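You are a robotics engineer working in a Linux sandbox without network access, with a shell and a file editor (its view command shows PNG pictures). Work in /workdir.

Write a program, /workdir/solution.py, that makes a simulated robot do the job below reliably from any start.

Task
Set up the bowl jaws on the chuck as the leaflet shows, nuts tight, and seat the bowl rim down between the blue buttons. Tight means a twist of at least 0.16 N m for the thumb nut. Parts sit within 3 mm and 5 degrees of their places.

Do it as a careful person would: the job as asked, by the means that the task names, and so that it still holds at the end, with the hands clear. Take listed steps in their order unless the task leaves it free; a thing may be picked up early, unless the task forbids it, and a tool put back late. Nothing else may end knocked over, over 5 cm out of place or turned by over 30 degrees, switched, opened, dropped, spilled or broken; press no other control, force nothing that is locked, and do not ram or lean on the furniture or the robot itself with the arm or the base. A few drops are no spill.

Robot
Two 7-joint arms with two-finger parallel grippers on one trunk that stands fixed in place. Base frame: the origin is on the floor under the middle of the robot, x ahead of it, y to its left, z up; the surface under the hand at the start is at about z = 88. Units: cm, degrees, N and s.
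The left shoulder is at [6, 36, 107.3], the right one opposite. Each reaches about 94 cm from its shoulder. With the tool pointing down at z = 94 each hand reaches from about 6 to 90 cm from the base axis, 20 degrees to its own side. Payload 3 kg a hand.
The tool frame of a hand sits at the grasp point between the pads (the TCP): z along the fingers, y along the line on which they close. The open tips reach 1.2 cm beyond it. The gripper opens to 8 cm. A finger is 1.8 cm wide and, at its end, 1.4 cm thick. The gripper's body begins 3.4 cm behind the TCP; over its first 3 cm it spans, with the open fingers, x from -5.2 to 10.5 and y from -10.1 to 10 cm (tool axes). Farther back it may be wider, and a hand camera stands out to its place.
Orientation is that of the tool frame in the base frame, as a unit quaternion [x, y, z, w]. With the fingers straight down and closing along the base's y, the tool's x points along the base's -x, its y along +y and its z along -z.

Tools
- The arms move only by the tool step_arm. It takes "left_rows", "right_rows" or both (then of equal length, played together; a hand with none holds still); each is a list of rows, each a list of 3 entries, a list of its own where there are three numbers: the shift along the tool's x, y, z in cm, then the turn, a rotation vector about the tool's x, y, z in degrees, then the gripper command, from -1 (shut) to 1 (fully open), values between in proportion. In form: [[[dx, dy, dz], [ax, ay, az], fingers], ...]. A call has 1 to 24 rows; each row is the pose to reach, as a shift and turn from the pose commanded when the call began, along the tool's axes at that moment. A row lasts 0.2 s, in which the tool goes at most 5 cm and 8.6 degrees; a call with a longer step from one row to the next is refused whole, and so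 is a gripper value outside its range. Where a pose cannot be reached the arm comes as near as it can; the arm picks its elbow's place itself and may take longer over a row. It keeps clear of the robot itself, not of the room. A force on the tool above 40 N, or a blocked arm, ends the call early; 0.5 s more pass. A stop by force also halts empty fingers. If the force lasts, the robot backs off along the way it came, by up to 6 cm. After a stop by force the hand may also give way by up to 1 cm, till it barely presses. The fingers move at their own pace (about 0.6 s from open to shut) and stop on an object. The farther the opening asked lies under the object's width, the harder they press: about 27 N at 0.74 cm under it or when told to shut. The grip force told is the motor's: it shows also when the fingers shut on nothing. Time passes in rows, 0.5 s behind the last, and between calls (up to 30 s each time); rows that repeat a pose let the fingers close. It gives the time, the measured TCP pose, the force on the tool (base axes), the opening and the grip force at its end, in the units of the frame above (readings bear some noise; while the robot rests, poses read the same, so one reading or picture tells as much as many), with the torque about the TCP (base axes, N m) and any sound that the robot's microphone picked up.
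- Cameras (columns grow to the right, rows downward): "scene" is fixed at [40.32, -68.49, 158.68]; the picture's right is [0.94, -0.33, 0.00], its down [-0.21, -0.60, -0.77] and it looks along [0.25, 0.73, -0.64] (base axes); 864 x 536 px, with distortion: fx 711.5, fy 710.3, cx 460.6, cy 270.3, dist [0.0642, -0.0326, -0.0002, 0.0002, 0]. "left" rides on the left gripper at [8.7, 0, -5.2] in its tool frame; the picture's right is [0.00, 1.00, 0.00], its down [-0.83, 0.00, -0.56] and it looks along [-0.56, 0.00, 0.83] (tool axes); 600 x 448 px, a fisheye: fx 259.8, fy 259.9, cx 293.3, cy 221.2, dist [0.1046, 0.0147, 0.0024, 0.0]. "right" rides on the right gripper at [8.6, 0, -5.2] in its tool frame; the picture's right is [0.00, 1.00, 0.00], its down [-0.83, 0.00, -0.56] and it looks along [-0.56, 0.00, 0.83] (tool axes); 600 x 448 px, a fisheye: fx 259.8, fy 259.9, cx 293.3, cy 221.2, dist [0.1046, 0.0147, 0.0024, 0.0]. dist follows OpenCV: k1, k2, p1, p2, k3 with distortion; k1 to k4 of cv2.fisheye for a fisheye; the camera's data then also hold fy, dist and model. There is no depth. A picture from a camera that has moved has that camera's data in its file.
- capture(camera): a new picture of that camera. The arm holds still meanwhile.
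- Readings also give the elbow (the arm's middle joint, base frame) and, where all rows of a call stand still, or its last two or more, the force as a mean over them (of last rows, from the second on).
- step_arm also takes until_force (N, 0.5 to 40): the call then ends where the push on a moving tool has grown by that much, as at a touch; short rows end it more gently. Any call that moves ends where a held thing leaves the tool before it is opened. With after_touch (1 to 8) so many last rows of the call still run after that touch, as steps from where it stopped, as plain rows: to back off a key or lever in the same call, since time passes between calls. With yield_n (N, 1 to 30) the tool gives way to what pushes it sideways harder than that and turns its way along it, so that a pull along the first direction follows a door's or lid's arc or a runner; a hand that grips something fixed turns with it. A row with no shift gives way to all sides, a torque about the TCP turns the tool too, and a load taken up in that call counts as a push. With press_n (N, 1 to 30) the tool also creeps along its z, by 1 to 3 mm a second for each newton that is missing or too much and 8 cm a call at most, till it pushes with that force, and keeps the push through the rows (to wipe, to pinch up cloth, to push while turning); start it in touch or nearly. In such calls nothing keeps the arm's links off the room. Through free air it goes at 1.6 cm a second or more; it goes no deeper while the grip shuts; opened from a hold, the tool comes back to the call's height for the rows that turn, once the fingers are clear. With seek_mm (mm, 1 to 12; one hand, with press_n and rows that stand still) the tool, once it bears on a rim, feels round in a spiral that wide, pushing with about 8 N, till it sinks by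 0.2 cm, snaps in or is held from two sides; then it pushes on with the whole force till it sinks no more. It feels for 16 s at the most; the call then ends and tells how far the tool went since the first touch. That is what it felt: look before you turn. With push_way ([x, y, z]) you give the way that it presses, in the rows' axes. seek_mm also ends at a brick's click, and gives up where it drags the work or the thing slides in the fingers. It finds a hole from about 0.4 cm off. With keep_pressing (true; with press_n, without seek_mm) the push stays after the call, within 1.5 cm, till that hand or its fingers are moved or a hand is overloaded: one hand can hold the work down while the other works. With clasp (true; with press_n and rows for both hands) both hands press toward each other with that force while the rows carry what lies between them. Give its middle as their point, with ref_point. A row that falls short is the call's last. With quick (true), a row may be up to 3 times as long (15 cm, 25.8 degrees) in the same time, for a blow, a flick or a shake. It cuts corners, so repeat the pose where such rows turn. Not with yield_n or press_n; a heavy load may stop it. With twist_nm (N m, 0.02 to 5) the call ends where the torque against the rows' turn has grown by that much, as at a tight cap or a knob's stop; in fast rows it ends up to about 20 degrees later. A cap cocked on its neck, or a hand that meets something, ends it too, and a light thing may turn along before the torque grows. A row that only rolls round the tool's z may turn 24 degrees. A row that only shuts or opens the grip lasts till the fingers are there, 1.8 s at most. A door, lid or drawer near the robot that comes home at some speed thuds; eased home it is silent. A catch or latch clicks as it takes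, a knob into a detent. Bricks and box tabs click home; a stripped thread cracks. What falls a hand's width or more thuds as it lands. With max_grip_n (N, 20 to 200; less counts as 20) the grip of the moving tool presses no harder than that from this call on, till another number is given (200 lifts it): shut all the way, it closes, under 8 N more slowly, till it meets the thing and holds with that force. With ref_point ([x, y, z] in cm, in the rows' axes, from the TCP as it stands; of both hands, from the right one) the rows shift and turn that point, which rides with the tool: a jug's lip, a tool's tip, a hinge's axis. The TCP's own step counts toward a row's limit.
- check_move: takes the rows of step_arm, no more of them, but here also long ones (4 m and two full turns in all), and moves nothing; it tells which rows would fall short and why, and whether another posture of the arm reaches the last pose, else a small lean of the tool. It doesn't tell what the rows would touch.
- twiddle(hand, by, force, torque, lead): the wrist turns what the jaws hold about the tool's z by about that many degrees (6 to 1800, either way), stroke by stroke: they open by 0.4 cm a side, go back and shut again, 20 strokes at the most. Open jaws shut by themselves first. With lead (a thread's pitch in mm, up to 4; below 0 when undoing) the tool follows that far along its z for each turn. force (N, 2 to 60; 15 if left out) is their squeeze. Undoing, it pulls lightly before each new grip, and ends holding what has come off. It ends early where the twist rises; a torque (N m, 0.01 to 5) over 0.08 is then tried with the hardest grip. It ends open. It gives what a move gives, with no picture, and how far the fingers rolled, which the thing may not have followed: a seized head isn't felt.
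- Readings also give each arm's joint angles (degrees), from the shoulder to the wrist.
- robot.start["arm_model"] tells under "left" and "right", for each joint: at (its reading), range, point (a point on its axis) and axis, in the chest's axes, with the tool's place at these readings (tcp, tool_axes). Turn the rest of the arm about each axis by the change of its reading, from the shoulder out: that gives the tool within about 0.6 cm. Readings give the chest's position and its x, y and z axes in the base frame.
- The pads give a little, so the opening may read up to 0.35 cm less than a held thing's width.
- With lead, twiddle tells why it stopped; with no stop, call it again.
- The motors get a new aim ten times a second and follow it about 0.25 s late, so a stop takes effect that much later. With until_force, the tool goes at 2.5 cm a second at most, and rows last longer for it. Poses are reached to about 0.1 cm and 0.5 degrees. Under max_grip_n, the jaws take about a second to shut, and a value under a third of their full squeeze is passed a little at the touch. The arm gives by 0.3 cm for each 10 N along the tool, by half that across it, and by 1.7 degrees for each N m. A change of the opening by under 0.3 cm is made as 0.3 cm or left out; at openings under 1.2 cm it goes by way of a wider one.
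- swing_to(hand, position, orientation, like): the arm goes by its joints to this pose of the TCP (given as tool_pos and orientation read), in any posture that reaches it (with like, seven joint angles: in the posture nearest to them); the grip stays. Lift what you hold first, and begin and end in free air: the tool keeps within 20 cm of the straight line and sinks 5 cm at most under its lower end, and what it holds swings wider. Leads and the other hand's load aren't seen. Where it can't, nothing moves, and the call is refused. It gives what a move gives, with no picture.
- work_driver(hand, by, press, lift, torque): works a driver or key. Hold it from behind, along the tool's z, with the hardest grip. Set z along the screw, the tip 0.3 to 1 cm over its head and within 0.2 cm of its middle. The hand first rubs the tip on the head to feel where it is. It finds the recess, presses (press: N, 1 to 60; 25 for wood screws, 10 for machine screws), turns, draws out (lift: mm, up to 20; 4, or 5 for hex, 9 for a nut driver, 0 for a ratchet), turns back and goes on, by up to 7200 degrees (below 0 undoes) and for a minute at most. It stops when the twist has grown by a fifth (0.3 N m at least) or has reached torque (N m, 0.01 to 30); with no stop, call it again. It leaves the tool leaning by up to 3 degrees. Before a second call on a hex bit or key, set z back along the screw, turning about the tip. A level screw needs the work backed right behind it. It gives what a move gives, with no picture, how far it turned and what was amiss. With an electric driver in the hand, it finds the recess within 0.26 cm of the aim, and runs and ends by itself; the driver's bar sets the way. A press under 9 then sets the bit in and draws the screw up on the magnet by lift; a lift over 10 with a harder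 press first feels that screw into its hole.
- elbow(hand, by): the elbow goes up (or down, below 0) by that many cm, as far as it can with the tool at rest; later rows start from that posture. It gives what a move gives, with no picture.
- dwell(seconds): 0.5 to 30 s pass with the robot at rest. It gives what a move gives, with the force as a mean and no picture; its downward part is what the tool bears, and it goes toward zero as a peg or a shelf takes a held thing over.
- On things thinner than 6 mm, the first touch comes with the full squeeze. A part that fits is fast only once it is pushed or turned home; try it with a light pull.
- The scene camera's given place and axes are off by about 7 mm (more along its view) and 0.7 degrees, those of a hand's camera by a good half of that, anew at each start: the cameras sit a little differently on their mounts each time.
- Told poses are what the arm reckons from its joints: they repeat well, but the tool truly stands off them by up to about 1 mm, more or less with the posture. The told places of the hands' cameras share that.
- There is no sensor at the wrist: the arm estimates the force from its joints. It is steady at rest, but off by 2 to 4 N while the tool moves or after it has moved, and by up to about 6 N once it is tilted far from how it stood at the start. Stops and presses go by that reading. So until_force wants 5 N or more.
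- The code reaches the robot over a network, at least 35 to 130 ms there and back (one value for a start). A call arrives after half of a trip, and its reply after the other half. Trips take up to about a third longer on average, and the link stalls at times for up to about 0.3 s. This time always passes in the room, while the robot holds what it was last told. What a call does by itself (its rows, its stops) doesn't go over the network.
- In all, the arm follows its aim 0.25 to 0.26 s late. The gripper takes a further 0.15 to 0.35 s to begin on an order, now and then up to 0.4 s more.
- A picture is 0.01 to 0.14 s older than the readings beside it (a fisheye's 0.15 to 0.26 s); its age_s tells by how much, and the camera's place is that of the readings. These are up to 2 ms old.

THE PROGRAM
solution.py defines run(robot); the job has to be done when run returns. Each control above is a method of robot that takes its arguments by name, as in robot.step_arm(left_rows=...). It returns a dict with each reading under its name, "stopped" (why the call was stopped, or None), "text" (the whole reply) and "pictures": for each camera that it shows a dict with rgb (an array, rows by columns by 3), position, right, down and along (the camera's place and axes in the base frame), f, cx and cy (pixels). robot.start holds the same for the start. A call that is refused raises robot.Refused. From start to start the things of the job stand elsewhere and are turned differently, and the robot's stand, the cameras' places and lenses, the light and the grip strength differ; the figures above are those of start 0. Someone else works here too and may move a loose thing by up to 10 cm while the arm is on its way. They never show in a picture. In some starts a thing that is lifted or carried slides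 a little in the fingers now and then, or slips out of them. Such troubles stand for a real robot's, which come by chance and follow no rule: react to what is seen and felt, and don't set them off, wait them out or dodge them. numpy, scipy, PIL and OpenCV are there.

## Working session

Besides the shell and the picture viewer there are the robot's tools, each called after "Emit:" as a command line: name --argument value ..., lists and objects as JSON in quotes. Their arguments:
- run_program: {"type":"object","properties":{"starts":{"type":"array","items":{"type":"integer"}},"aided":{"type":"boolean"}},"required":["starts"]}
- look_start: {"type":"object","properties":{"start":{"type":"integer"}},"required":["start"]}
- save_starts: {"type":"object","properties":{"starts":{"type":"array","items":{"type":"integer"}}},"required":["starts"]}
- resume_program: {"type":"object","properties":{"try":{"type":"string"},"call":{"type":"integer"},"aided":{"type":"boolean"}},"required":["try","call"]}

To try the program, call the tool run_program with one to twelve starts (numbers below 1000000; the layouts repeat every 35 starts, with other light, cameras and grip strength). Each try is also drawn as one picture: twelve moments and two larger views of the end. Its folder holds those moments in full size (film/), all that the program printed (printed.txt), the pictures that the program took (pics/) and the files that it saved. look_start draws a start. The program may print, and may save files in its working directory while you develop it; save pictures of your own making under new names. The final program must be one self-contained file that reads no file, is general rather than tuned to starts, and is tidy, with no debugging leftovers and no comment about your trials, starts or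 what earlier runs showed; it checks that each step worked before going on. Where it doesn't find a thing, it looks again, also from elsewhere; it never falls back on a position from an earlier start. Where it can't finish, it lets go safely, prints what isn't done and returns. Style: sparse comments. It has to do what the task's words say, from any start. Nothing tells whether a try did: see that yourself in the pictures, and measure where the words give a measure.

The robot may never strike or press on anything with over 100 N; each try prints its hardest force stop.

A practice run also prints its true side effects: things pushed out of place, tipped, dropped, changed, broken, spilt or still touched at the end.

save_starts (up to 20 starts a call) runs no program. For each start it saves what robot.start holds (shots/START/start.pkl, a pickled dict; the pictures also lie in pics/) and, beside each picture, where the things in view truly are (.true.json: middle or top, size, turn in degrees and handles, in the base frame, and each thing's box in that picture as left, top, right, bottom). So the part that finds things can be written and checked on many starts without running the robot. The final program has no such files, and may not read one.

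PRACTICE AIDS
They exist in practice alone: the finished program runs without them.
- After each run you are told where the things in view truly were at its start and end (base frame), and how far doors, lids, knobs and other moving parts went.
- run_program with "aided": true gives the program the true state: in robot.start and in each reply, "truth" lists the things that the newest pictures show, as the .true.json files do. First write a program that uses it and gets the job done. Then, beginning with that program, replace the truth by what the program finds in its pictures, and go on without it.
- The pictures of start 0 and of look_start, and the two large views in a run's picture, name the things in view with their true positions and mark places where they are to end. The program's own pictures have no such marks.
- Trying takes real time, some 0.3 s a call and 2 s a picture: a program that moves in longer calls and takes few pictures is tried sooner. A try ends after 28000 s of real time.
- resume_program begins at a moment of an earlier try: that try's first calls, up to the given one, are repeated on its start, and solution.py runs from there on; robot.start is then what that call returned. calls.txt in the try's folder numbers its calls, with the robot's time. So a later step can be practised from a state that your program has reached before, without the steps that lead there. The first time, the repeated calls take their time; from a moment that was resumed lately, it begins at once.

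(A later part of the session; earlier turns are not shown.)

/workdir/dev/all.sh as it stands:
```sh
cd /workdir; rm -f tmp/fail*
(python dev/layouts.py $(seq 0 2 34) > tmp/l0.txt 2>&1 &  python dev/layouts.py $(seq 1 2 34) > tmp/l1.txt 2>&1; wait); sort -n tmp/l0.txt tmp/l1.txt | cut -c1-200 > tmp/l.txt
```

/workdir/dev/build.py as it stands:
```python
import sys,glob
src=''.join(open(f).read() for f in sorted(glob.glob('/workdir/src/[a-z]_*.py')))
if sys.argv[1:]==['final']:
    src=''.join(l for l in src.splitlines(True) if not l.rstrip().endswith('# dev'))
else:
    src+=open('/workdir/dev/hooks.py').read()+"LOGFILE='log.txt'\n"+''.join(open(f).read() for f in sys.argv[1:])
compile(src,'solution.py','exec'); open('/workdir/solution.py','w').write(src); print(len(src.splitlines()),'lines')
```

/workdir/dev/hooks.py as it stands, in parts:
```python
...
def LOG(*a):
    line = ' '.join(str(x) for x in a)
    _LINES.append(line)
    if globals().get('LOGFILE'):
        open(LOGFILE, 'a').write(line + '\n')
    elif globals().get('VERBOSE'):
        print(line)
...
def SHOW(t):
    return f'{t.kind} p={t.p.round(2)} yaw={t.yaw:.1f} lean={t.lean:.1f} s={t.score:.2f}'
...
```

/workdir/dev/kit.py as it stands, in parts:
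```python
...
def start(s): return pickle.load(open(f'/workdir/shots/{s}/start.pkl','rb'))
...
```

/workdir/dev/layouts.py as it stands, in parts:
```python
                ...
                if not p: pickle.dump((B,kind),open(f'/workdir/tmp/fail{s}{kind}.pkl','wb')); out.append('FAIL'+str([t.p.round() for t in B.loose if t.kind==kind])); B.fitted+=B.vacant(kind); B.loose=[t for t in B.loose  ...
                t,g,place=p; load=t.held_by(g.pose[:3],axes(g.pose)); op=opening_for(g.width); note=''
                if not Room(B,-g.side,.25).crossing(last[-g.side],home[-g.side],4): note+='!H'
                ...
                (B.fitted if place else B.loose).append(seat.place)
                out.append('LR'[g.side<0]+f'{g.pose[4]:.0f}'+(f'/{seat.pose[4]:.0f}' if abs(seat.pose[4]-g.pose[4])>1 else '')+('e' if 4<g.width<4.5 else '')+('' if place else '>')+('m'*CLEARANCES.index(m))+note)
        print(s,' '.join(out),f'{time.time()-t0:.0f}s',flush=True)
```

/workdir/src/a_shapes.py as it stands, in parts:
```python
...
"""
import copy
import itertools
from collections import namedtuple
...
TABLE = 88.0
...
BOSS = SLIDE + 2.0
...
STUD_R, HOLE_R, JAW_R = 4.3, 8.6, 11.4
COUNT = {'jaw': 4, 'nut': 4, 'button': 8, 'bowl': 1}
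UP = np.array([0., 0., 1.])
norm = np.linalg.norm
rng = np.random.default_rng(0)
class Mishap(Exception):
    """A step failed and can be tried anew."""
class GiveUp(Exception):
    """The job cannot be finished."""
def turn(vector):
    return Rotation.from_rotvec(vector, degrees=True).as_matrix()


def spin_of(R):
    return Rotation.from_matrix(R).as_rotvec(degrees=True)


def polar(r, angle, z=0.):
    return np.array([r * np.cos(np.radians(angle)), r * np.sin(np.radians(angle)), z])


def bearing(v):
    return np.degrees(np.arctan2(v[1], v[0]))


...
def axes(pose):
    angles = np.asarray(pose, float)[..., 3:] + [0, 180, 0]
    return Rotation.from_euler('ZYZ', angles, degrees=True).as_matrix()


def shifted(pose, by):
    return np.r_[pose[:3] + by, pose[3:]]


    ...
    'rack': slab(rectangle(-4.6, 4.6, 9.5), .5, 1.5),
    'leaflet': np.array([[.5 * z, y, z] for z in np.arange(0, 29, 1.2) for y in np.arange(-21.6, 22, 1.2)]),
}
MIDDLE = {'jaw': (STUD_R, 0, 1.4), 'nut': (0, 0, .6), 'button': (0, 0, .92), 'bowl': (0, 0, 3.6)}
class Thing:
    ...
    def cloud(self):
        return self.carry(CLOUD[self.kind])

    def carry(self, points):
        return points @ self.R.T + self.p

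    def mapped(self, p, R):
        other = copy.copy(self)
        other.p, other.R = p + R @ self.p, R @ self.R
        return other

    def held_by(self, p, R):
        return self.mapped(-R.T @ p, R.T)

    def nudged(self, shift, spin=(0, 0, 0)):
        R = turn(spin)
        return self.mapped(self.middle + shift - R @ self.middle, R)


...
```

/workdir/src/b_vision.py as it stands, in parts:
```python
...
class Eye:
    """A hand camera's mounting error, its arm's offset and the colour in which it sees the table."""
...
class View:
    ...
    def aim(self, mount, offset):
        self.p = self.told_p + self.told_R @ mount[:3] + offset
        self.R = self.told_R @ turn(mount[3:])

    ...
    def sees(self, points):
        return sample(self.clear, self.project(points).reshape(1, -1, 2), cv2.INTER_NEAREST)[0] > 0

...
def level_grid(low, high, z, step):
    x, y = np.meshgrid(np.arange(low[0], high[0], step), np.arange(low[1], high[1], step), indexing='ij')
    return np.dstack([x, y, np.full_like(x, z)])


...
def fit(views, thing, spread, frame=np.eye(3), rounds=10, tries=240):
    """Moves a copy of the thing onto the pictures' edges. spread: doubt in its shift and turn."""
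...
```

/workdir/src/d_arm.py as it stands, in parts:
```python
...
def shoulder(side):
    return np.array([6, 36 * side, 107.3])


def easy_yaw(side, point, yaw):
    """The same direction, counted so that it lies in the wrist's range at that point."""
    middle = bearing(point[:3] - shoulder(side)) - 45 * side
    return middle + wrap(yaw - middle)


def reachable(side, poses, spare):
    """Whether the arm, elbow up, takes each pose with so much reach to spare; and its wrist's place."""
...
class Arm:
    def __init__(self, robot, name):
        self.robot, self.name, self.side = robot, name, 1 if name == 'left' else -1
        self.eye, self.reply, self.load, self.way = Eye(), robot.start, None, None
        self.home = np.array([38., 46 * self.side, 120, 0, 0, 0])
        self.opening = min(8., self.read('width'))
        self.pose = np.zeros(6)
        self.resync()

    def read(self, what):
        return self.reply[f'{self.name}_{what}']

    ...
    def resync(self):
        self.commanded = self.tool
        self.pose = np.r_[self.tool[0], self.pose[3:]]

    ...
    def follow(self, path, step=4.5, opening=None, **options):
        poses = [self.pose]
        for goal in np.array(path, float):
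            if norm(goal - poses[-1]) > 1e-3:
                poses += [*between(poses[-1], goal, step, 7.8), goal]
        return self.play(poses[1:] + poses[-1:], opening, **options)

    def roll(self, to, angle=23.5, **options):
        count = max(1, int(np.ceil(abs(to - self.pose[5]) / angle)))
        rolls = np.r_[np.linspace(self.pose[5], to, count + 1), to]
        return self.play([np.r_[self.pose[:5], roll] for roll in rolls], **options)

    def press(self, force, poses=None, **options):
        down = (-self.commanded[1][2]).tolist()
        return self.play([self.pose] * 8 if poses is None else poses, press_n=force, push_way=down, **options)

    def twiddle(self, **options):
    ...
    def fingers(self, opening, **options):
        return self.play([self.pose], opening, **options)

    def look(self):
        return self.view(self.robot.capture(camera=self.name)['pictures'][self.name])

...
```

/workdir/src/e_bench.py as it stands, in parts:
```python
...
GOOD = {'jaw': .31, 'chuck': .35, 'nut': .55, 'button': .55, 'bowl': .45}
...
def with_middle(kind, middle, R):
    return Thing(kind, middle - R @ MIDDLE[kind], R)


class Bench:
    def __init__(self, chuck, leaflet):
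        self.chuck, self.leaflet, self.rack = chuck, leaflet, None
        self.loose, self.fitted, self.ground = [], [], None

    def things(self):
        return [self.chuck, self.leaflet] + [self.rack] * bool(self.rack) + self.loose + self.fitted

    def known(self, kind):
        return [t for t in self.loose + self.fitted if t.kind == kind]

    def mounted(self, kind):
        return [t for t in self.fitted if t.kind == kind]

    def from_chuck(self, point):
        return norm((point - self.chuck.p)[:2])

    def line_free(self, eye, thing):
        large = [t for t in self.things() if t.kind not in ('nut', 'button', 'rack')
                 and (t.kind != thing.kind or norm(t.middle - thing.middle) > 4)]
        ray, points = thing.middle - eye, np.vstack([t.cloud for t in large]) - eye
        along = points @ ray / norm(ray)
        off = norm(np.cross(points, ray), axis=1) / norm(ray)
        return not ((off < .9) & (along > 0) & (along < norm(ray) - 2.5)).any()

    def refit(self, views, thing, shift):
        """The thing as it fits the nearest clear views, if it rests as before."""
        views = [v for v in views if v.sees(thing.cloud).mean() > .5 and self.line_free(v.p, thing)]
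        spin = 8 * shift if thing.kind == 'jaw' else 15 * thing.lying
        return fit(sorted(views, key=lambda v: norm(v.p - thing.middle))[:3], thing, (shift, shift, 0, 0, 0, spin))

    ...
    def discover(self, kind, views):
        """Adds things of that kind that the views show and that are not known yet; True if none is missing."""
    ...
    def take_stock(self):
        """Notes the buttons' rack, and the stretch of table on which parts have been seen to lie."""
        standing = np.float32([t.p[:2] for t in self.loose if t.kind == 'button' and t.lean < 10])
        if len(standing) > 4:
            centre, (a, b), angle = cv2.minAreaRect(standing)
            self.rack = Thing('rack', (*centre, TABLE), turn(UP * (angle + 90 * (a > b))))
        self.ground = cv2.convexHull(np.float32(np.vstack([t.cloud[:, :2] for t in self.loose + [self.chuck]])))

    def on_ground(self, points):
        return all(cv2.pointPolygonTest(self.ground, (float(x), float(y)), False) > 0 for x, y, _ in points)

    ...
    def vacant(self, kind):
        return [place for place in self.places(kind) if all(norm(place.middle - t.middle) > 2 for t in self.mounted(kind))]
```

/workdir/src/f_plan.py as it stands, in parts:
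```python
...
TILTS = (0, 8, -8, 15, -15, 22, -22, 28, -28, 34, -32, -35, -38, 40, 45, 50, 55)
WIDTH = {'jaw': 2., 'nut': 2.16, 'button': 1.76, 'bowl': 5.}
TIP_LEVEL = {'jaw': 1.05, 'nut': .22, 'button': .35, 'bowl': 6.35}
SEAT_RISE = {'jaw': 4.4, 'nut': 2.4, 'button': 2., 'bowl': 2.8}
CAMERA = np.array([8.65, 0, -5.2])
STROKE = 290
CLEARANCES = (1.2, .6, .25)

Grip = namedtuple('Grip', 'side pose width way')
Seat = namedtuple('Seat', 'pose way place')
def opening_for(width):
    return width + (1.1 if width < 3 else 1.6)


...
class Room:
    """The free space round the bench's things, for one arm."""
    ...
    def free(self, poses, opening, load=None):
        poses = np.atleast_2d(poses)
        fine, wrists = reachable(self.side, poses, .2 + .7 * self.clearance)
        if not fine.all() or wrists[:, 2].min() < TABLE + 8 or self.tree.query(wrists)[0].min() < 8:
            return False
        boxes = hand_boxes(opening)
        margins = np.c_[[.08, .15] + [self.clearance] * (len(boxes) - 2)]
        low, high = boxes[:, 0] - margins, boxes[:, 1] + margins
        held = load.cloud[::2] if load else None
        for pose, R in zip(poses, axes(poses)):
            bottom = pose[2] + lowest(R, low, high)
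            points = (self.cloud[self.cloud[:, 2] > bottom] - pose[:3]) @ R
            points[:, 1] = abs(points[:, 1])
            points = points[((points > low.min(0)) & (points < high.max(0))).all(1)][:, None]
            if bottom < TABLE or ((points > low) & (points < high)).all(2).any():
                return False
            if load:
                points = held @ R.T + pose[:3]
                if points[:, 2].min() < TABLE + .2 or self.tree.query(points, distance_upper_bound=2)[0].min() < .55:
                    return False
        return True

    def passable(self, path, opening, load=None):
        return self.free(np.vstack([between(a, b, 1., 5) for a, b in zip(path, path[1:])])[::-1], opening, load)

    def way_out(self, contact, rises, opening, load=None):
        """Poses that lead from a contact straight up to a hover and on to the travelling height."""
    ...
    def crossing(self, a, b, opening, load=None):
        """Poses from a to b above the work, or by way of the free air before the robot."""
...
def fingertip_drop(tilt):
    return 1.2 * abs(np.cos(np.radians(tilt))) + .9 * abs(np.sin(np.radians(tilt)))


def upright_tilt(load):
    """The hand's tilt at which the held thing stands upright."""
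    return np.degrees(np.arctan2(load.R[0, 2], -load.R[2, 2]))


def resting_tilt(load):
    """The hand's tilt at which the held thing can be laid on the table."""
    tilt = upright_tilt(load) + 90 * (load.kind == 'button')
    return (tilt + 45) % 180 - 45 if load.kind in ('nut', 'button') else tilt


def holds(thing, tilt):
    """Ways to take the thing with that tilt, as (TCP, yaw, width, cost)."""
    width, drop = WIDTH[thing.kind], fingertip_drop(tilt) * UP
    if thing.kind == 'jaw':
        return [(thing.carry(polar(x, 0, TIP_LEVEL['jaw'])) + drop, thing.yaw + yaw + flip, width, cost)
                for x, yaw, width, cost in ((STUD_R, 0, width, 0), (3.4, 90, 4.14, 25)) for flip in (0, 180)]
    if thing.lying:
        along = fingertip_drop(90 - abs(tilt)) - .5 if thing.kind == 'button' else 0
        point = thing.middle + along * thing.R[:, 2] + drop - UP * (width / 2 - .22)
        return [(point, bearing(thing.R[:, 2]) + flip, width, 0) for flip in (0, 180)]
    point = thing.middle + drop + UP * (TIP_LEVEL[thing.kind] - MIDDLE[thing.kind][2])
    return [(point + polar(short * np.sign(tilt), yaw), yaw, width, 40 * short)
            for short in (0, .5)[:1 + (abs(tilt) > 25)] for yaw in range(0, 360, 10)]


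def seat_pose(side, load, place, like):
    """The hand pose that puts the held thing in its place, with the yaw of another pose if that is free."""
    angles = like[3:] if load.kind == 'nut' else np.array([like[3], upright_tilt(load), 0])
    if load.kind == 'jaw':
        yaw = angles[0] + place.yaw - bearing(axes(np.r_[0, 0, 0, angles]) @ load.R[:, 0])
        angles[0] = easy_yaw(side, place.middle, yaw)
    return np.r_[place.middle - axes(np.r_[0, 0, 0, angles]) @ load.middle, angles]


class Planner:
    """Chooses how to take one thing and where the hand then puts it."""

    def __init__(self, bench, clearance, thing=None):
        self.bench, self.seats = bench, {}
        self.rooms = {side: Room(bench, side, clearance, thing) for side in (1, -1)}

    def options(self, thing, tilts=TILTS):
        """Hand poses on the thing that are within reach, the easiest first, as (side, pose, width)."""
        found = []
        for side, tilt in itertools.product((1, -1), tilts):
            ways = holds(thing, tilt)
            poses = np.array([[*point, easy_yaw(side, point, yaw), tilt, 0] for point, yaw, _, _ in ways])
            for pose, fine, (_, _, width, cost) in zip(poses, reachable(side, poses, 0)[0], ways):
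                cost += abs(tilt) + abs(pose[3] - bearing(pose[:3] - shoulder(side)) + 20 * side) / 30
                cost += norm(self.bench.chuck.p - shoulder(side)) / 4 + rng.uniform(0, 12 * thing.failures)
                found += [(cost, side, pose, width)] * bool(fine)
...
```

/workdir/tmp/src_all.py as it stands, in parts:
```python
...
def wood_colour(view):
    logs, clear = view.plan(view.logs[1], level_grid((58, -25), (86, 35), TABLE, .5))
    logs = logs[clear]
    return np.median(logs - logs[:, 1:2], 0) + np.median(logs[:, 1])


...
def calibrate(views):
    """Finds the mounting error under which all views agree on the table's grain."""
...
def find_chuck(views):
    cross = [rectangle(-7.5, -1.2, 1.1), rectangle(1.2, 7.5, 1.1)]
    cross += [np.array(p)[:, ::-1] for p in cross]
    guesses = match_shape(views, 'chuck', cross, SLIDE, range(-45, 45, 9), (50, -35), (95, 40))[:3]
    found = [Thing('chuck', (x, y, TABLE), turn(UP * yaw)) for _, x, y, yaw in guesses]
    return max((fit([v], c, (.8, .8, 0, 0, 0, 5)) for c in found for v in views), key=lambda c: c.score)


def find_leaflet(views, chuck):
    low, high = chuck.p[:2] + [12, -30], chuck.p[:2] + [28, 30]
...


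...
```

```bash
cd /workdir && python - <<'E'
s=open('src/f_plan.py').read()
i=s.index('def holds(')
s=s[:i]+'''def holds(thing, tilt):
    """Ways to take the thing with that tilt, as (TCP, yaw, width, cost)."""
    width, drop = WIDTH[thing.kind], fingertip_drop(tilt) * UP
    if thing.kind == 'jaw':
        return [(thing.carry(polar(x, 0, TIP_LEVEL['jaw'])) + drop, thing.yaw + yaw + flip, width, cost)
                for x, yaw, width, cost in ((STUD_R, 0, width, 0), (3.4, 90, 4.14, 25)) for flip in (0, 180)]
    if thing.lying:
        along = fingertip_drop(90 - abs(tilt)) - .5 if thing.kind == 'button' else 0
        point = thing.middle + along * thing.R[:, 2] + drop - UP * (width / 2 - .22)
        return [(point, bearing(thing.R[:, 2]) + flip, width, 0) for flip in (0, 180)]
    point = thing.middle + drop + UP * (TIP_LEVEL[thing.kind] - MIDDLE[thing.kind][2])
    shorts = (0, .5 * np.sign(tilt)) if abs(tilt) > 25 else (0,)
    asides = (0, 2.3, -2.3) if abs(tilt) > 20 and thing.kind == 'nut' else (0,)
    return [(point + polar(short, yaw) + polar(aside, yaw + 90), yaw, width, 40 * abs(short) + 15 * abs(aside))
            for short, aside, yaw in itertools.product(shorts, asides, range(0, 360, 10))]


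def taken(thing, p, R):
    """The thing in the tool frame once the fingers have drawn it to their middle."""
    load = thing.held_by(p, R)
    return load if thing.kind == 'jaw' else load.nudged([0, -load.middle[1], 0])


def seat_pose(side, load, place, like):
    """The hand pose that puts the held thing in its place, with the yaw of another pose if that is free."""
    angles = like[3:] if load.kind == 'nut' else np.array([like[3], upright_tilt(load), 0])
    if load.kind == 'jaw':
        yaw = angles[0] + place.yaw - bearing(axes(np.r_[0, 0, 0, angles]) @ load.R[:, 0])
        angles[0] = easy_yaw(side, place.middle, yaw)
    middle = place.middle + UP * THREAD * (load.kind == 'nut')
    return np.r_[middle - axes(np.r_[0, 0, 0, angles]) @ load.middle, angles]


class Planner:
    """Chooses how to take one thing and where the hand then puts it."""

    def __init__(self, bench, clearance, thing=None):
        self.bench, self.clearance, self.seats, self.patience = bench, clearance, {}, 150
        self.rooms = {side: Room(bench, side, clearance, thing) for side in (1, -1)}

    def options(self, thing, tilts=TILTS):
        """Hand poses on the thing that are within reach, the easiest first, as (side, pose, width)."""
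        found = []
        for side, tilt in itertools.product((1, -1), tilts):
            ways = holds(thing, tilt)
            poses = np.array([[*point, easy_yaw(side, point, yaw), tilt, 0] for point, yaw, _, _ in ways])
            for pose, fine, (_, _, width, cost) in zip(poses, reachable(side, poses, .3)[0], ways):
                cost += abs(tilt) + abs(pose[3] - bearing(pose[:3] - shoulder(side)) + 20 * side) / 30
                cost += norm(self.bench.chuck.p - shoulder(side)) / 4 + rng.uniform(0, 12 * thing.failures)
                found += [(cost, side, pose, width)] * bool(fine)
        return [option[1:] for option in sorted(found, key=lambda option: option[0])]

    def grip(self, thing, side, pose, width):
        R, load = axes(pose), taken(thing, pose[:3], axes(pose))
        opening = opening_for(width) + 2 * norm(load.p - thing.held_by(pose[:3], R).p)
        way = self.rooms[side].way_out(pose, (3.2, 2.2, 4.5, 1.35), opening, load)
        if way and (self.clearance < 1 or self.bench.line_free(way[0][:3] + R @ CAMERA, thing)):
            return Grip(side, pose, width, opening, way)
        return None

    def seat(self, side, load, place):
        room, opening, tilt = self.rooms[side], opening_for(WIDTH[load.kind]), upright_tilt(load)
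        heading = bearing(place.middle - shoulder(side))
        if load.kind == 'nut':
            likes = [(heading, -lean, 45 * side - STROKE / 2) for lean in range(7)] * bool(abs(tilt) < 7)
        elif load.kind == 'jaw':
            likes = [(heading, 0, 0)] * bool(abs(load.R[1, 0]) < .5)
        else:
            likes = [(heading + side * a, 0, 0) for a in sorted(range(-195, 106, 15), key=lambda a: abs(a + 20))]
        for like in likes:
            pose = seat_pose(side, load, place, np.r_[0, 0, 0, like])
            way = room.way_out(pose, [max(2, ENTRY[load.kind] + .9)], opening, load)
            if way and (load.kind != 'nut' or room.passable([pose, pose + [0, 0, 0, 0, 0, STROKE]], opening)):
                return Seat(pose, way, place)
        return None

    def direct(self, thing, places):
        """A grip from which the thing can go straight to one of the places, and that place."""
        if thing.lean > (135 if thing.kind == 'button' else 45):
            return None
        options = self.options(thing, (0,) if thing.kind == 'nut' else TILTS)
        options = [option for option in options if option[2] == WIDTH[thing.kind]]
        blocked = set()
        for place, (i, (side, pose, width)) in itertools.product(places, enumerate(options)):
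            load = taken(thing, pose[:3], axes(pose))
            key = id(place), side, round(upright_tilt(load)), round(load.R[0, 0]) * (thing.kind == 'jaw')
            if i not in blocked and self.seats.get(key, True):
                self.seats[key] = self.seats.get(key) or self.seat(side, load, place)
                if self.seats[key]:
                    grip = self.grip(thing, side, pose, width)
                    if grip:
                        return grip, place
                    blocked.add(i)
        return None

    def lay_down(self, side, load, width, places):
        """A free spot on the table from which the held thing can be taken to one of the places, if any."""
        room, wanted, tries = self.rooms[side], resting_tilt(load), 0
        tilt = np.clip(wanted, -38, 45)
        spots = level_grid(self.bench.chuck.p - 50, self.bench.chuck.p + 50, TABLE, 4).reshape(-1, 3)
        spots = [s for s in spots if self.bench.on_ground([s]) and self.bench.from_chuck(s) > 16]
        nearer = min((shoulder(1), shoulder(-1)), key=lambda s: norm(s - self.bench.chuck.p))
        spots.sort(key=lambda s: max(norm(s - shoulder(side)), norm(s - nearer), 66) - min(room.tree.query(s)[0], 9))
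        for spot, a in itertools.product(spots, sorted(range(-195, 106, 30), key=abs)):
            pose = np.array([0, 0, 0, bearing(spot - shoulder(side)) + side * a, tilt, 0])
            R = axes(pose)
            pose[:3] = spot - R @ load.middle
            pose[2] = TABLE + max(-(load.cloud @ R[2]).min(), fingertip_drop(tilt) + .12)
            laid = load.mapped(pose[:3], R)
            if not self.bench.on_ground(laid.cloud[::7]) or room.tree.query(laid.cloud)[0].min() < 2.5:
                continue
            way = room.way_out(pose, [3.2], opening_for(width), load)
            if way and (abs(tilt - wanted) > 5 or not places or self.direct(laid, places)):
                return Seat(pose, way, laid if abs(tilt - wanted) <= 5 else None)
            tries, self.patience = tries + bool(way), self.patience - bool(way)
            if tries > 40 or self.patience < 0:
                break
        return None

    def relay(self, thing, places):
        """A grip from which the thing can be laid down in a handier place or posture."""
        tried = set()
        for side, pose, width in self.options(thing):
            key = side, pose[4], width
            grip = key not in tried and self.patience > 0 and self.grip(thing, side, pose, width)
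            if grip:
                if self.lay_down(side, taken(thing, pose[:3], axes(pose)), width, places):
                    return grip, None
                tried.add(key)
        return None


def plan(bench, kind):
    """The next thing to fetch, its grip and its place; no place if it has to be laid down first."""
    things = [t for t in bench.loose if t.kind == kind]
    things.sort(key=lambda t: (t.failures, not t.lying, -bench.from_chuck(t.p) if kind == 'button' else t.middle[0]))
    places, (wide, fair, tight) = bench.vacant(kind), CLEARANCES
    for clearance, how in ((wide, 'direct'), (fair, 'direct'), (wide, 'relay'), (fair, 'relay'),
                           (tight, 'direct'), (tight, 'relay')):
        for thing in things:
            if how == 'direct' or clearance == tight or kind != 'button' or thing.lean > 45:
                found = getattr(Planner(bench, clearance, thing), how)(thing, places)
                if found:
                    return thing, *found
    return None
'''
s=s.replace("SEAT_RISE = {'jaw': 4.4, 'nut': 2.4, 'button': 2., 'bowl': 2.8}","ENTRY = {'jaw': 3.5, 'nut': .95, 'button': .7, 'bowl': 1.85}")
s=s.replace("STROKE = 290","STROKE, THREAD = 290, .55").replace("'side pose width way'","'side pose width opening way'").replace(".2 + .7 * self.clearance",".3 + .25 * self.clearance")
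open('src/f_plan.py','w').write(s)
s=open('dev/layouts.py').read()
s=s.replace("load=t.held_by(g.pose[:3],axes(g.pose)); op=opening_for(g.width)","load=taken(t,g.pose[:3],axes(g.pose)); op=g.opening").replace("+('' if place else '>')","+('o' if g.opening>7 else '')+('' if place else '>')")
open('dev/layouts.py','w').write(s)
s=open('src/a_shapes.py').read()
s=s.replace("for y in np.arange(-21.6, 22, 1.2)]),","for y in np.linspace(-21.1, 21.1, 36)]),")
open('src/a_shapes.py','w').write(s)
E
cat > src/g_job.py <<'E'


# The job

PUSH = {'jaw': 9, 'nut': 8, 'button': 9, 'bowl': 10}
OUTLOOKS = [(-3, 30, 110, 0), (-3, 30, 97, 0), (-3, 30, 97, -130), (-3, 30, 110, -130),
            (-2, 2, 106, -100), (-2, 2, 106, 40)]
LOOKOUTS = [(-8, 14, 110, -20), (-8, 14, 110, -150), (-3, 36, 110, -130), (-3, 36, 110, 30), (-3, 36, 110, 95),
            (-18, 2, 102, 0), (6, 24, 102, -110), (6, 24, 102, 80)]


class Job:
    def __init__(self, robot):
        self.robot, self.bench = robot, None
        self.arms = {1: Arm(robot, 'left'), -1: Arm(robot, 'right')}
        self.active = self.arms[1]

    # Moving

    def feel(self, arm, stopped=None):
        """Ends the step if the held thing is gone or the arm was stopped."""
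        if arm.load and arm.read('width') < WIDTH[arm.load.kind] - .7:
            kind, arm.load = arm.load.kind, None
            raise Mishap(f'a {kind} slipped out of the fingers')
        if stopped:
            raise Mishap(stopped)

    def move(self, arm, path, step=1.6, **options):
        self.feel(arm, arm.follow(path, step, **options))

    def lift(self, arm):
        if arm.way and arm.way[0][2] > arm.pose[2]:
            self.move(arm, [np.r_[arm.pose[:2], arm.way[0][2], arm.pose[3:]]], .8)

    def leave(self, arm):
        if arm.way:
            self.lift(arm)
            self.move(arm, [pose for pose in arm.way if pose[2] > arm.pose[2] - .5])
            arm.way = None

    def travel(self, arm, goal, opening=None):
        other = self.arms[-arm.side]
        if goal is not arm.home and norm(other.pose - other.home) > 3:
            self.travel(other, other.home)
        self.leave(arm)
        self.active, opening = arm, arm.opening if opening is None else opening
        for clearance in CLEARANCES + (0,):
            path = Room(self.bench, arm.side, clearance).crossing(arm.pose, goal, opening, arm.load)
            if path:
                return self.move(arm, path, 4, opening=opening)
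        away = np.r_[(2 * arm.pose[:2] + arm.home[:2]) / 3, max(114, arm.pose[2]), arm.pose[3:]]
        self.move(arm, [shifted(arm.pose, 3 * UP), away], until_force=15)
        raise Mishap('no free way for the arm')

    def enter(self, arm, way, opening=None):
        self.travel(arm, way[2], opening)
        arm.way = way
        self.move(arm, way[1::-1])

    def outlook(self, arm, ahead, aside, z, yaw):
        """A picture from a spot that is given from the chuck, toward the arm's own side."""
        home = shoulder(arm.side)[:2]
        spot = self.bench.chuck.p[:2] + [ahead, aside * arm.side] - home
        spot = home + spot * min(1, 74 / norm(spot))
        room = Room(self.bench, arm.side, CLEARANCES[0])
        poses = [np.r_[spot, z + rise, easy_yaw(arm.side, np.r_[spot, z], yaw * arm.side), 0, 0] for rise in range(9)]
        pose = next((pose for pose in poses if room.free(pose, 8)), None)
        if pose is None:
            return []
        self.travel(arm, pose, 8)
        return [arm.look()]

    # Looking

    def survey(self):
        views = {side: [arm.view(self.robot.start['pictures'][arm.name])] for side, arm in self.arms.items()}
        for side, arm in self.arms.items():
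            arm.eye.wood = wood_colour(views[side][0])
        chuck = find_chuck(views[1] + views[-1])
        for side, arm in self.arms.items():
            if chuck.score < GOOD['chuck']:
                self.move(arm, [[55, 18 * side, 118, -30 * side, 0, 0]], 4)
                chuck = find_chuck([arm.look()])
                self.move(arm, [arm.home], 4)
        if chuck.score < GOOD['chuck']:
            raise GiveUp('the chuck was not found')
        self.bench = bench = Bench(chuck, find_leaflet(views[1] + views[-1], chuck))
        chucks = {}
        for side in (-1, 1):
            for spots in (OUTLOOKS, LOOKOUTS[:4]):
                views[side] += [view for spot in spots for view in self.outlook(self.arms[side], *spot)]
                matches = calibrate(views[side])
                LOG('calibration', side, matches, self.arms[side].eye.mount.round(2))  # dev
                if matches > 40:
                    break
            near = sorted(views[side], key=lambda v: norm(v.p - chuck.p))
            near = [v for v in near if v.sees(chuck.cloud).mean() > .7][:3]
            chucks[side] = fit(near, fit(near, chuck, (.8, .8, 0, 0, 0, 2)), (.1, .1, 0, 0, 0, .5))
            LOG('  ', SHOW(chucks[side]))  # dev
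        bench.chuck = chucks[self.nearer().side]
        for side, arm in self.arms.items():
            arm.eye.offset = np.clip(bench.chuck.p - chucks[side].p, -.15, .15)
            arm.resync()
            for view in views[side]:
                view.aim(arm.eye.mount, arm.eye.offset)
        bench.leaflet = find_leaflet(views[1][:2] + views[-1][:2], bench.chuck)
        LOG(SHOW(bench.leaflet))  # dev
        for kind in ('bowl', 'jaw', 'button', 'nut'):
            if not bench.discover(kind, views[1] + views[-1]) and not self.search(kind):
                print(f'Not every {kind} is in sight.')
        bench.take_stock()

    def nearer(self):
        return min(self.arms.values(), key=lambda arm: norm(shoulder(arm.side) - self.bench.chuck.p))

    def search(self, kind):
        """Looks from one spot after another till no thing of that kind is missing."""
        first = self.active
        self.leave(first)
        if self.bench.discover(kind, [first.look()]):
            return True
        return any(self.bench.discover(kind, self.outlook(arm, *spot))
                   for spots in (LOOKOUTS[:3], LOOKOUTS[3:]) for arm in (first, self.arms[-first.side]) for spot in spots)

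    def regard(self, arm):
        """Measures how the thing sits in the fingers."""
        view = arm.look()
        arm.resync()
        p, R = arm.tool
        held = arm.load.mapped(p, R)
        near, far = fit([view], held, (.12, .03, .12, 0, 2.5, .5), R), fit([view], held, (.4, .03, .4, 0, 14, .5), R, 14)
        seen = far if far.score > near.score + .04 else near
        LOG('  in hand', (seen.held_by(p, R).middle - arm.load.middle).round(2), 'tilt', round(upright_tilt(seen.held_by(p, R)) - upright_tilt(arm.load), 1), round(near.score, 2), round(far.score, 2))  # dev
        if seen.score > .8 * GOOD[seen.kind]:
            arm.load = seen.held_by(p, R)

    def sits(self, views, place):
        """Whether the views show a thing in that place; None if they cannot show it."""
        views = [v for v in views if v.sees(place.cloud).mean() > .5 and self.bench.line_free(v.p, place)]
        if not views:
            return None
        sway = {'jaw': (.05, 1, 1.5), 'nut': (.03, 0, 0), 'button': (.05, 2, 0), 'bowl': (.15, 1.5, 0)}[place.kind]
        seen = fit(views, place, (sway[0], sway[0], .2, sway[1], sway[1], sway[2]))
        off = seen.middle - place.middle
        LOG('  sits', SHOW(seen), off.round(2))  # dev
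        return bool(seen.score > .8 * GOOD[place.kind] and norm(off[:2]) < .3
                    and abs(off[2]) < (.16 if place.kind == 'nut' else .28) and seen.lean < (2.5 if sway[2] else 5))

    def inspect(self, kind):
        """Looks the finished step over from two sides, and measures the jaws for what goes on them."""
        bench = self.bench
        views = [view for spot in OUTLOOKS[-2:] for view in self.outlook(self.nearer(), *spot)]
        if kind == 'nut':
            jaws = [fit(views, jaw, (.04, .04, 0, 0, 0, 1.2)) for jaw in bench.mounted('jaw')]
            bench.fitted = jaws + bench.mounted('nut')
            LOG('jaws', [SHOW(j) for j in jaws])  # dev
        for thing in bench.mounted(kind) + bench.mounted('button') * (kind == 'bowl'):
            if self.sits(views, thing) is False:
                bench.fitted.remove(thing)
                raise Mishap(f'a {thing.kind} does not sit in its place')

    # Handling

    def pick(self, arm, thing, grip):
        bench, pose = self.bench, grip.pose
        thing.failures += 1
        self.enter(arm, grip.way, grip.opening)
        view = arm.look()
        arm.resync()
        if bench.line_free(view.p, thing):
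            seen = bench.refit([view], thing, .3)
            LOG('  before grip', SHOW(seen), (seen.p - thing.p).round(2))  # dev
            if seen.score < GOOD[thing.kind] or norm(seen.middle - thing.middle) > .7:
                bench.loose.remove(thing)
                bench.discover(thing.kind, [view])
                raise Mishap(f'a {thing.kind} is not where it was')
            spin = spin_of(seen.R @ thing.R.T)[2]
            pose = np.r_[seen.p + turn(spin * UP) @ (pose[:3] - thing.p), pose[3] + spin, pose[4:]]
            thing.p, thing.R = seen.p, seen.R
        self.move(arm, [np.r_[pose[:2], arm.pose[2], pose[3:]], pose], .5, until_force=12)
        arm.fingers(0)
        bench.loose.remove(thing)
        if abs(arm.read('width') + .12 - grip.width) > .35:
            arm.fingers(grip.opening)
            raise Mishap(f'the fingers missed a {thing.kind}')
        arm.load, arm.origin = taken(thing, *arm.tool), Seat(pose, grip.way, thing)

    def release(self, arm, width):
        arm.load = None
        arm.fingers(opening_for(width))

    def lay_down(self, arm, width):
        """Sets the held thing on the table, or back where it came from."""
        self.lift(arm)
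        self.regard(arm)
        seats = (Planner(self.bench, clearance).lay_down(arm.side, arm.load, width, places)
                 for places in (self.bench.vacant(arm.load.kind), []) for clearance in CLEARANCES)
        seat = next(filter(None, seats), arm.origin)
        self.enter(arm, seat.way)
        self.move(arm, [shifted(seat.pose, .6 * UP)], .5, until_force=12)
        arm.follow([shifted(seat.pose, -.05 * UP)], .2, until_force=7)
        self.feel(arm)
        if seat.place:
            laid = arm.load.mapped(*arm.tool)
            self.bench.loose.append(settled(laid) if seat is not arm.origin else seat.place)
        self.release(arm, width)

    def mount(self, arm, place):
        """Puts the held thing in its place; if it will not go in, it stays in the hand."""
        kind = place.kind
        for _ in range(4):
            seats = (Planner(self.bench, clearance).seat(arm.side, arm.load, place) for clearance in CLEARANCES)
            seat = next(filter(None, seats), None)
            if not seat:
                return
            self.enter(arm, seat.way)
            self.regard(arm)
            pose = seat_pose(arm.side, arm.load, place, seat.pose)
            if norm(pose[:3] - seat.pose[:3]) < .8 and abs(pose - seat.pose)[3:].max() < 6 and self.insert(arm, pose):
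                break
        else:
            return
        self.release(arm, WIDTH[kind])
        if kind == 'nut':
            self.screw(arm, place, pose)
        else:
            self.lift(arm)
            if self.sits([arm.look()], place) is False:
                raise Mishap(f'a {kind} did not stay in its place')
        self.bench.fitted.append(place)

    def insert(self, arm, pose):
        kind = arm.load.kind
        above = shifted(pose, (ENTRY[kind] + .3) * UP)
        self.move(arm, [np.r_[above[:2], arm.pose[2], above[3:]], above], .5, until_force=12)
        for attempt in range(3):
            if attempt == 1:
                arm.press(PUSH[kind], seek_mm=4)
            else:
                arm.press(PUSH[kind], [arm.pose] * int(7 + 3.2 * ENTRY[kind]))
            self.feel(arm)
            if kind == 'nut':
                self.swivel(arm, np.arange(1, 23) * 8, 5)
            elif kind != 'button' and .25 < arm.pose[2] - pose[2] < 2.5:
                self.swivel(arm, 5 * np.sin(np.arange(1, 25) * np.pi / 8), 3)
            LOG('  depth', round(arm.pose[2] - pose[2], 2))  # dev
            if arm.pose[2] - pose[2] < .25:
                return True
            if kind == 'nut':
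                self.swivel(arm, np.arange(1, 23) * -8, 5)
        return False

    def swivel(self, arm, angles, which):
        """Presses the held thing down while the yaw (3) or roll (5) turns it about its own middle."""
        middle = arm.load.mapped(*arm.tool).middle
        poses = arm.pose + np.outer(angles, np.arange(6) == which)
        poses[:, :3] = middle - axes(poses) @ arm.load.middle
        arm.press(PUSH[arm.load.kind], poses)
        self.feel(arm)

    def screw(self, arm, place, start):
        """Runs the nut down in long strokes, then tightens it."""
        lowest_grip = BOSS + 1.55 + 3 * np.sin(np.radians(-start[4]))
        for stroke in range(22):
            arm.pose = np.r_[place.middle - .9 * axes(start)[:, 2], start[3:5], arm.pose[5]]
            arm.pose[2] = max(start[2] - .08 * stroke, lowest_grip)
            self.feel(arm, arm.roll(start[5]))
            arm.fingers(WIDTH['nut'] - .3)
            if arm.read('width') < WIDTH['nut'] - .27:
                arm.fingers(opening_for(WIDTH['nut']))
                raise Mishap('the nut is not on its stud')
            stiff = arm.roll(start[5] + STROKE, twist_nm=.25)
            arm.fingers(opening_for(WIDTH['nut']))
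            if stroke >= 7 or stiff and stroke >= 5:
                self.feel(arm, arm.roll(start[5] + STROKE / 2))
                tight = arm.twiddle(by=180, force=30, torque=.3, lead=1)
                if tight and ('twist' in tight or 'too hard' in tight):
                    self.lift(arm)
                    if self.sits([arm.look()], place) is not False:
                        return
                    self.move(arm, [np.r_[arm.pose[:2], lowest_grip, arm.pose[3:]]], .5, until_force=12)
        raise GiveUp('a nut does not run down its stud')

    # The steps

    def fetch(self, kind):
        bench = self.bench
        if len(bench.known(kind)) < COUNT[kind]:
            self.search(kind)
        found = plan(bench, kind)
        if not found:
            bench.loose = [t for t in bench.loose if t.kind != kind]
            self.search(kind)
            found = plan(bench, kind)
        if not found:
            raise GiveUp(f'no further {kind} is in sight and within reach')
        thing, grip, place = found
        LOG('FETCH', SHOW(thing), grip.side, grip.pose.round(1), 'to', place and place.middle.round(2))  # dev
        arm = self.arms[grip.side]
        try:
            self.pick(arm, thing, grip)
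            if place:
                self.mount(arm, place)
        finally:
            self.empty(arm, grip.width)

    def empty(self, arm, width):
        for _ in range(3):
            if arm.load:
                with contextlib.suppress(Mishap):
                    self.lay_down(arm, width)

    def missing(self):
        return {kind: COUNT[kind] - len(self.bench.mounted(kind) if self.bench else []) for kind in COUNT}

    def assemble(self):
        checked = set()
        for _ in range(70):
            kind = next((k for k, n in self.missing().items() if n or k not in checked), None)
            if not kind:
                return
            try:
                if self.missing()[kind]:
                    checked.discard(kind)
                    self.fetch(kind)
                else:
                    self.inspect(kind)
                    checked.add(kind)
            except Mishap as mishap:
                print(f'Trying again: {mishap}.'[:110])
                LOG('MISHAP', mishap)  # dev
        raise GiveUp('too many tries')

    def clear(self):
        for arm in (self.active, self.arms[-self.active.side]):
            for _ in range(3):
                with contextlib.suppress(Mishap):
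                    self.travel(arm, arm.home)
                    break


def run(robot):
    job = Job(robot)
    try:
        job.survey()
        job.assemble()
        print('Jaws, nuts, buttons and bowl are in place.')
    except (GiveUp, Mishap, robot.Refused) as reason:
        print(f'Stopped: {reason}. Not fitted:', ', '.join(f'{n} x {k}' for k, n in job.missing().items() if n))
    if job.bench:
        job.clear()
E
python - <<'E'
s=open('/workdir/src/e_bench.py').read()
s=s.replace('''class Bench:''','''def settled(thing):
    """The thing as it rests once it is let go on the table."""
    if thing.kind == 'button':
        return with_middle('button', np.r_[thing.middle[:2], TABLE + .88],
                           turn(UP * bearing(thing.R[:, 2])) @ turn([0, 90, 0]))
    return with_middle(thing.kind, np.r_[thing.middle[:2], TABLE + MIDDLE[thing.kind][2]], turn(UP * thing.yaw))


class Bench:''')
open('/workdir/src/e_bench.py','w').write(s)
s=open('/workdir/src/d_arm.py').read()
s=s.replace("self.eye, self.reply, self.load, self.way = Eye(), robot.start, None, None","self.eye, self.reply = Eye(), robot.start\n        self.load = self.origin = self.way = None")
open('/workdir/src/d_arm.py','w').write(s)
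s=open('/workdir/src/a_shapes.py').read()
s=s.replace("import copy\n","import contextlib\nimport copy\n")
open('/workdir/src/a_shapes.py','w').write(s)
E
sh dev/all.sh; grep -E 'FAIL|TOPP|!|Err|line|m |o>|/-[4-9]' tmp/l.txt; python dev/build.py
```

```text
2 | L0 L-15 L0 L0 | L0 R0 R0 R0> L0 | L0 L0 L0 L-8 L22 L28 L34 L-8> R22/-68 | R8 27s
4 | L0 L0 L0 L45 | R0/-5 R0/-2 R0 R-15> R0 | L-15 L-22 L0 L-15 L0 L0 L0 R0 | R-8 3s
5 | L0 L0 L0 L-28e> L-15 | R0/-5 R0/-2 R0 R0 | L0 L0 L0 L-8 L0 R0 R-8 L34 | R-8 4s
6 | L-8 L0 L-8e> L0 L-22e> L0 | R0 R0 R0> L0/-5 R0> L0 | L-15 L-28 L-8 L-22 L0 R8 R0 L22 | R-15 4s
7 | L0 L0 L0 L0 | R0/-5 R0/-2 R0 R-22> L0 | L0 L-8 L0 L-8 L0 R-8 R0 L34 | R-8 4s
9 | L0 L0 L0 L15 | R0/-5 R0/-2 R0 R40>!C L0 | R-22/68 L0 L0 L-8 L0 R0 R-8 L28 | R8 6s
11 | L22 R-8 L0 L-22e> R0 | R0/-5 R0 R0 R0 | R15 R22 R0 R15 R0 R0 R0 R0 | R0 2s
12 | L0 L0 L0 L0 | R0/-5 R0/-2 R0 R0 | L0 L-8 L0 L-8 L0 L0 L0 R0 | R8 3s
13 | L0 L0 L0 L0 | R0/-5 R0/-2 R0 R0 | L0 L-8 L0 L-8 L0 R0 R0 R-8 | R-8 3s
14 | L0 L0 L0 L-15e> L0 | R0/-5 R0/-2 R0 R0 | L0 L-8 L0 L-8 R0 R0 L22 L40 | R8 6s
15 | L0 L0 L-28e> L0 L-28e> L0 | L-15> L0 L-15> L0 R-28> L0 FAIL[array([ 74., -22.,  88.])] | L0 L-8 L0 L8 L0 L22 L22 L28 | L-28 36s
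16 | L0 L0 L0 L-15e> L0 | R0 R0 R0 R-32>m L0 | R8 R15 L0 R8 R0 R0 R0 L22 | R0 6s
17 | L0 L0 L-15e> L0 L-32e> L0 | R0/-5 R0/-2 R0 | L0 L-8 L0 L8 L0 R0 R0 L22 | R-8 4s
18 | L0 L0 L0 L-15 | L0 R0/-4 R0/-2 R-32>m L0 | L0 L0 L0 L0 L0 L0 L0 L0 | L-15 4s
20 | L0 L0 L0 L-22e> L0 | R0/-5 R0/-2 R0 R-32o>m L0 | L-8 L-15 L0 L-8 L0 L0 L0 R0 | R-8 5s
25 | L0 L0 L0 L-8e> L0 | R0/-5 R0/-2 R0 R0 | L0 L-15 L0 L-8 L0 R0 R-8 L34 | R8 4s
26 | L0 L0 L0 L-15e> L0 | R0/-5 R0/-2 R0 R0 | L-8 L-15 L0 L-8 L0 L0 L0 R0 | R-8 3s
27 | L0 L0 L0 L-8e> L0 | R0/-4 R0/-2 R15>m L0 FAIL[array([ 95., -19.,  88.])] | L0 L0 L0 L0 L0 L0 L0 L-8 | L-8 15s
29 | L0 L0 L0 L0 | R0/-5 R0/-2 R0 R-28> L0 | L0 L-8 L0 L8 R0 R-15 L28 L28 | R-8 9s
30 | L0 L0 L0 L8 | R0/-4 R0/-2 R0> L0 R0> L0 | L0 L0 L0 L0 L0 L0 L0 L22 | R-15 4s
31 | L0 L0 L0 L-28e> L0 | R0/-5 R0/-2 R0 R-15> L0 | R34/-56 L-8 L0 L-8 L0 R0 R0 R-15 | R8 5s
33 | L0 L0 L0 L-22e> L0 | R0/-5 R0/-2 R0 R0 | L-15 L-22 L0 L-8 L0 L0 L0 L0 | R-8 3s
1315 lines
```

Emit:
run_program --starts '[0,11]'

```text
start 0: the program crashed; ended at 301 s after 138 calls; force stops 2, the hardest at 62 N; side effects: none; picture: runs/019_start0/film.png
truly, at the start (base frame, cm): flat jaw middle [63.1, 45.2, 89.0], turned -90.0 degrees; flat jaw middle [63.0, 29.7, 89.0], turned -79.0 degrees; flat jaw middle [81.3, 43.7, 89.0], turned 93.0 degrees; flat jaw middle [82.1, 31.4, 89.0], turned -90.0 degrees; jaw button middle [56.0, -3.9, 90.0], turned 178.0 degrees; jaw button middle [55.9, -8.7, 90.0], turned 178.0 degrees; jaw button middle [55.7, -13.5, 90.0], turned 178.0 degrees; jaw button middle [55.6, -18.3, 90.0], turned 178.0 degrees; jaw button middle [60.8, -4.1, 90.0], turned 178.0 degrees; jaw button middle [60.7, -8.9, 90.0], turned 178.0 degrees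; jaw button middle [60.5, -13.7, 90.0], turned 178.0 degrees; jaw button middle [60.4, -18.5, 90.0], turned 178.0 degrees; upturned cherry bowl middle [75.4, -10.3, 91.6], turned -176.0 degrees; thumb nut middle [62.1, -25.6, 88.6], turned -104.0 degrees; thumb nut middle [73.3, -30.3, 88.6], turned 177.0 degrees; thumb nut middle [78.6, -25.6, 88.6], turned 158.0 degrees
truly, at the end (base frame, cm): flat jaw middle [70.6, 16.3, 97.9], turned 90.0 degrees; flat jaw middle [76.9, 10.0, 97.9], turned 0.0 degrees; flat jaw middle [70.7, 3.7, 97.9], turned -88.0 degrees; flat jaw middle [64.3, 10.0, 97.9], turned 179.0 degrees; jaw button middle [56.0, -3.9, 90.0], turned 178.0 degrees; jaw button middle [55.9, -8.7, 90.0], turned 178.0 degrees; jaw button middle [55.7, -13.5, 90.0], turned 178.0 degrees; jaw button middle [55.6, -18.3, 90.0], turned 178.0 degrees; jaw button middle [60.8, -4.1, 90.0], turned 178.0 degrees; jaw button middle [60.7, -8.9, 90.0], turned 178.0 degrees; jaw button middle [60.5, -13.7, 90.0], turned 178.0 degrees; jaw button middle [60.4, -18.5, 90.0], turned 178.0 degrees; upturned cherry bowl middle [75.4, -10.3, 91.6], turned -176.0 degrees; thumb nut middle [70.6, 5.7, 99.7], turned 0.0 degrees; thumb nut middle [73.3, -30.3, 88.6], turned 177.0 degrees; thumb nut middle [78.6, -25.6, 88.6], turned 158.0 degrees
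Trying again: stopped in row 13 (right hand): the force on the tool passed its limit at 62 N (the readings are
Stopped: row 1 steps farther than a row can; nothing moved. Not fitted: 4 x nut, 8 x button, 1 x bowl
Traceback (most recent call last):
  File "solution.py", line 1292, in run
    job.clear()
    ~~~~~~~~~^^
  File "solution.py", line 1279, in clear
    self.travel(arm, arm.home)
    ~~~~~~~~~~~^^^^^^^^^^^^^^^
  File "solution.py", line 986, in travel
    self.leave(arm)
    ~~~~~~~~~~^^^^^
  File "solution.py", line 978, in leave
    self.lift(arm)
    ~~~~~~~~~^^^^^
  File "solution.py", line 974, in lift
    self.move(arm, [np.r_[arm.pose[:2], arm.way[0][2], arm.pose[3:]]], .8)
    ~~~~~~~~~^^^^^^^^^^^^^^^^^^^^^^^^^^^^^^^^^^^^^^^^^^^^^^^^^^^^^^^^^^^^^
  File "solution.py", line 970, in move
    self.feel(arm, arm.follow(path, step, **options))
                   ~~~~~~~~~~^^^^^^^^^^^^^^^^^^^^^^^
  File "solution.py", line 520, in follow
    return self.play(poses[1:] + poses[-1:], opening, **options)
           ~~~~~~~~~^^^^^^^^^^^^^^^^^^^^^^^^^^^^^^^^^^^^^^^^^^^^
  File "solution.py", line 504, in play
    self.reply = self.robot.step_arm(**{f'{self.name}_rows': rows}, **options)
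                 ~~~~~~~~~~~~~~~~~~~^^^^^^^^^^^^^^^^^^^^^^^^^^^^^^^^^^^^^^^^^^
Refused: row 1 steps farther than a row can; nothing moved

start 11: the program ran to its end; ended at 1029 s after 399 calls; force stops 6, the hardest at 57 N; side effects: none; picture: runs/019_start11/film.png
truly, at the start (base frame, cm): flat jaw middle [65.7, 30.3, 89.0], turned -88.0 degrees; flat jaw middle [68.2, 12.0, 89.0], turned -103.0 degrees; flat jaw middle [86.1, 31.0, 89.0], turned -85.0 degrees; flat jaw middle [89.2, 10.4, 89.0], turned -96.0 degrees; jaw button middle [60.8, -21.2, 90.0], turned -170.0 degrees; jaw button middle [61.7, -26.0, 90.0], turned -170.0 degrees; jaw button middle [62.5, -30.7, 90.0], turned -170.0 degrees; jaw button middle [63.3, -35.4, 90.0], turned -170.0 degrees; jaw button middle [65.6, -20.4, 90.0], turned -170.0 degrees; jaw button middle [66.4, -25.2, 90.0], turned -170.0 degrees; jaw button middle [67.2, -29.9, 90.0], turned -170.0 degrees; jaw button middle [68.0, -34.6, 90.0], turned -170.0 degrees; upturned cherry bowl middle [81.2, -26.1, 91.6], turned 173.0 degrees; thumb nut middle [65.7, -45.0, 88.6], turned 173.0 degrees; thumb nut middle [76.7, -42.4, 88.6], turned 58.0 degrees; thumb nut middle [81.5, -37.8, 88.6], turned 117.0 degrees
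truly, at the end (base frame, cm): flat jaw middle [81.9, -5.0, 97.9], turned 0.0 degrees; flat jaw middle [75.6, -11.3, 97.9], turned -90.0 degrees; flat jaw middle [69.3, -4.9, 97.9], turned 178.0 degrees; flat jaw middle [75.7, 1.3, 97.9], turned 89.0 degrees; jaw button middle [60.8, -21.2, 90.0], turned -170.0 degrees; jaw button middle [61.7, -26.0, 90.0], turned -170.0 degrees; jaw button middle [62.5, -30.7, 90.0], turned -170.0 degrees; jaw button middle [63.3, -35.4, 90.0], turned -170.0 degrees; jaw button middle [65.6, -20.4, 90.0], turned -170.0 degrees; jaw button middle [66.4, -25.2, 90.0], turned -170.0 degrees; jaw button middle [67.2, -29.9, 90.0], turned -170.0 degrees; jaw button middle [68.0, -34.6, 90.0], turned -170.0 degrees; upturned cherry bowl middle [81.2, -26.1, 91.6], turned 173.0 degrees; thumb nut middle [79.9, -5.0, 99.5], turned -7.0 degrees; thumb nut middle [75.6, -9.3, 99.5], turned -135.0 degrees; thumb nut middle [71.3, -5.0, 99.5], turned -138.0 degrees
Trying again: stopped in row 13 (right hand): the force on the tool passed its limit at 52 N (the readings are
Trying again: a nut is not where it was.
Trying again: stopped in row 1 (right hand): the force on the tool passed its limit at 40 N (the readings are 
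Trying again: a nut is not where it was.
Trying again: a nut is not where it was.
Trying again: a nut is not where it was.
Trying again: a nut is not where it was.
Trying again: a nut is not where it was.
Trying again: a nut is not where it was.
Stopped: no further nut is in sight and within reach. Not fitted: 1 x nut, 8 x button, 1 x bowl
```

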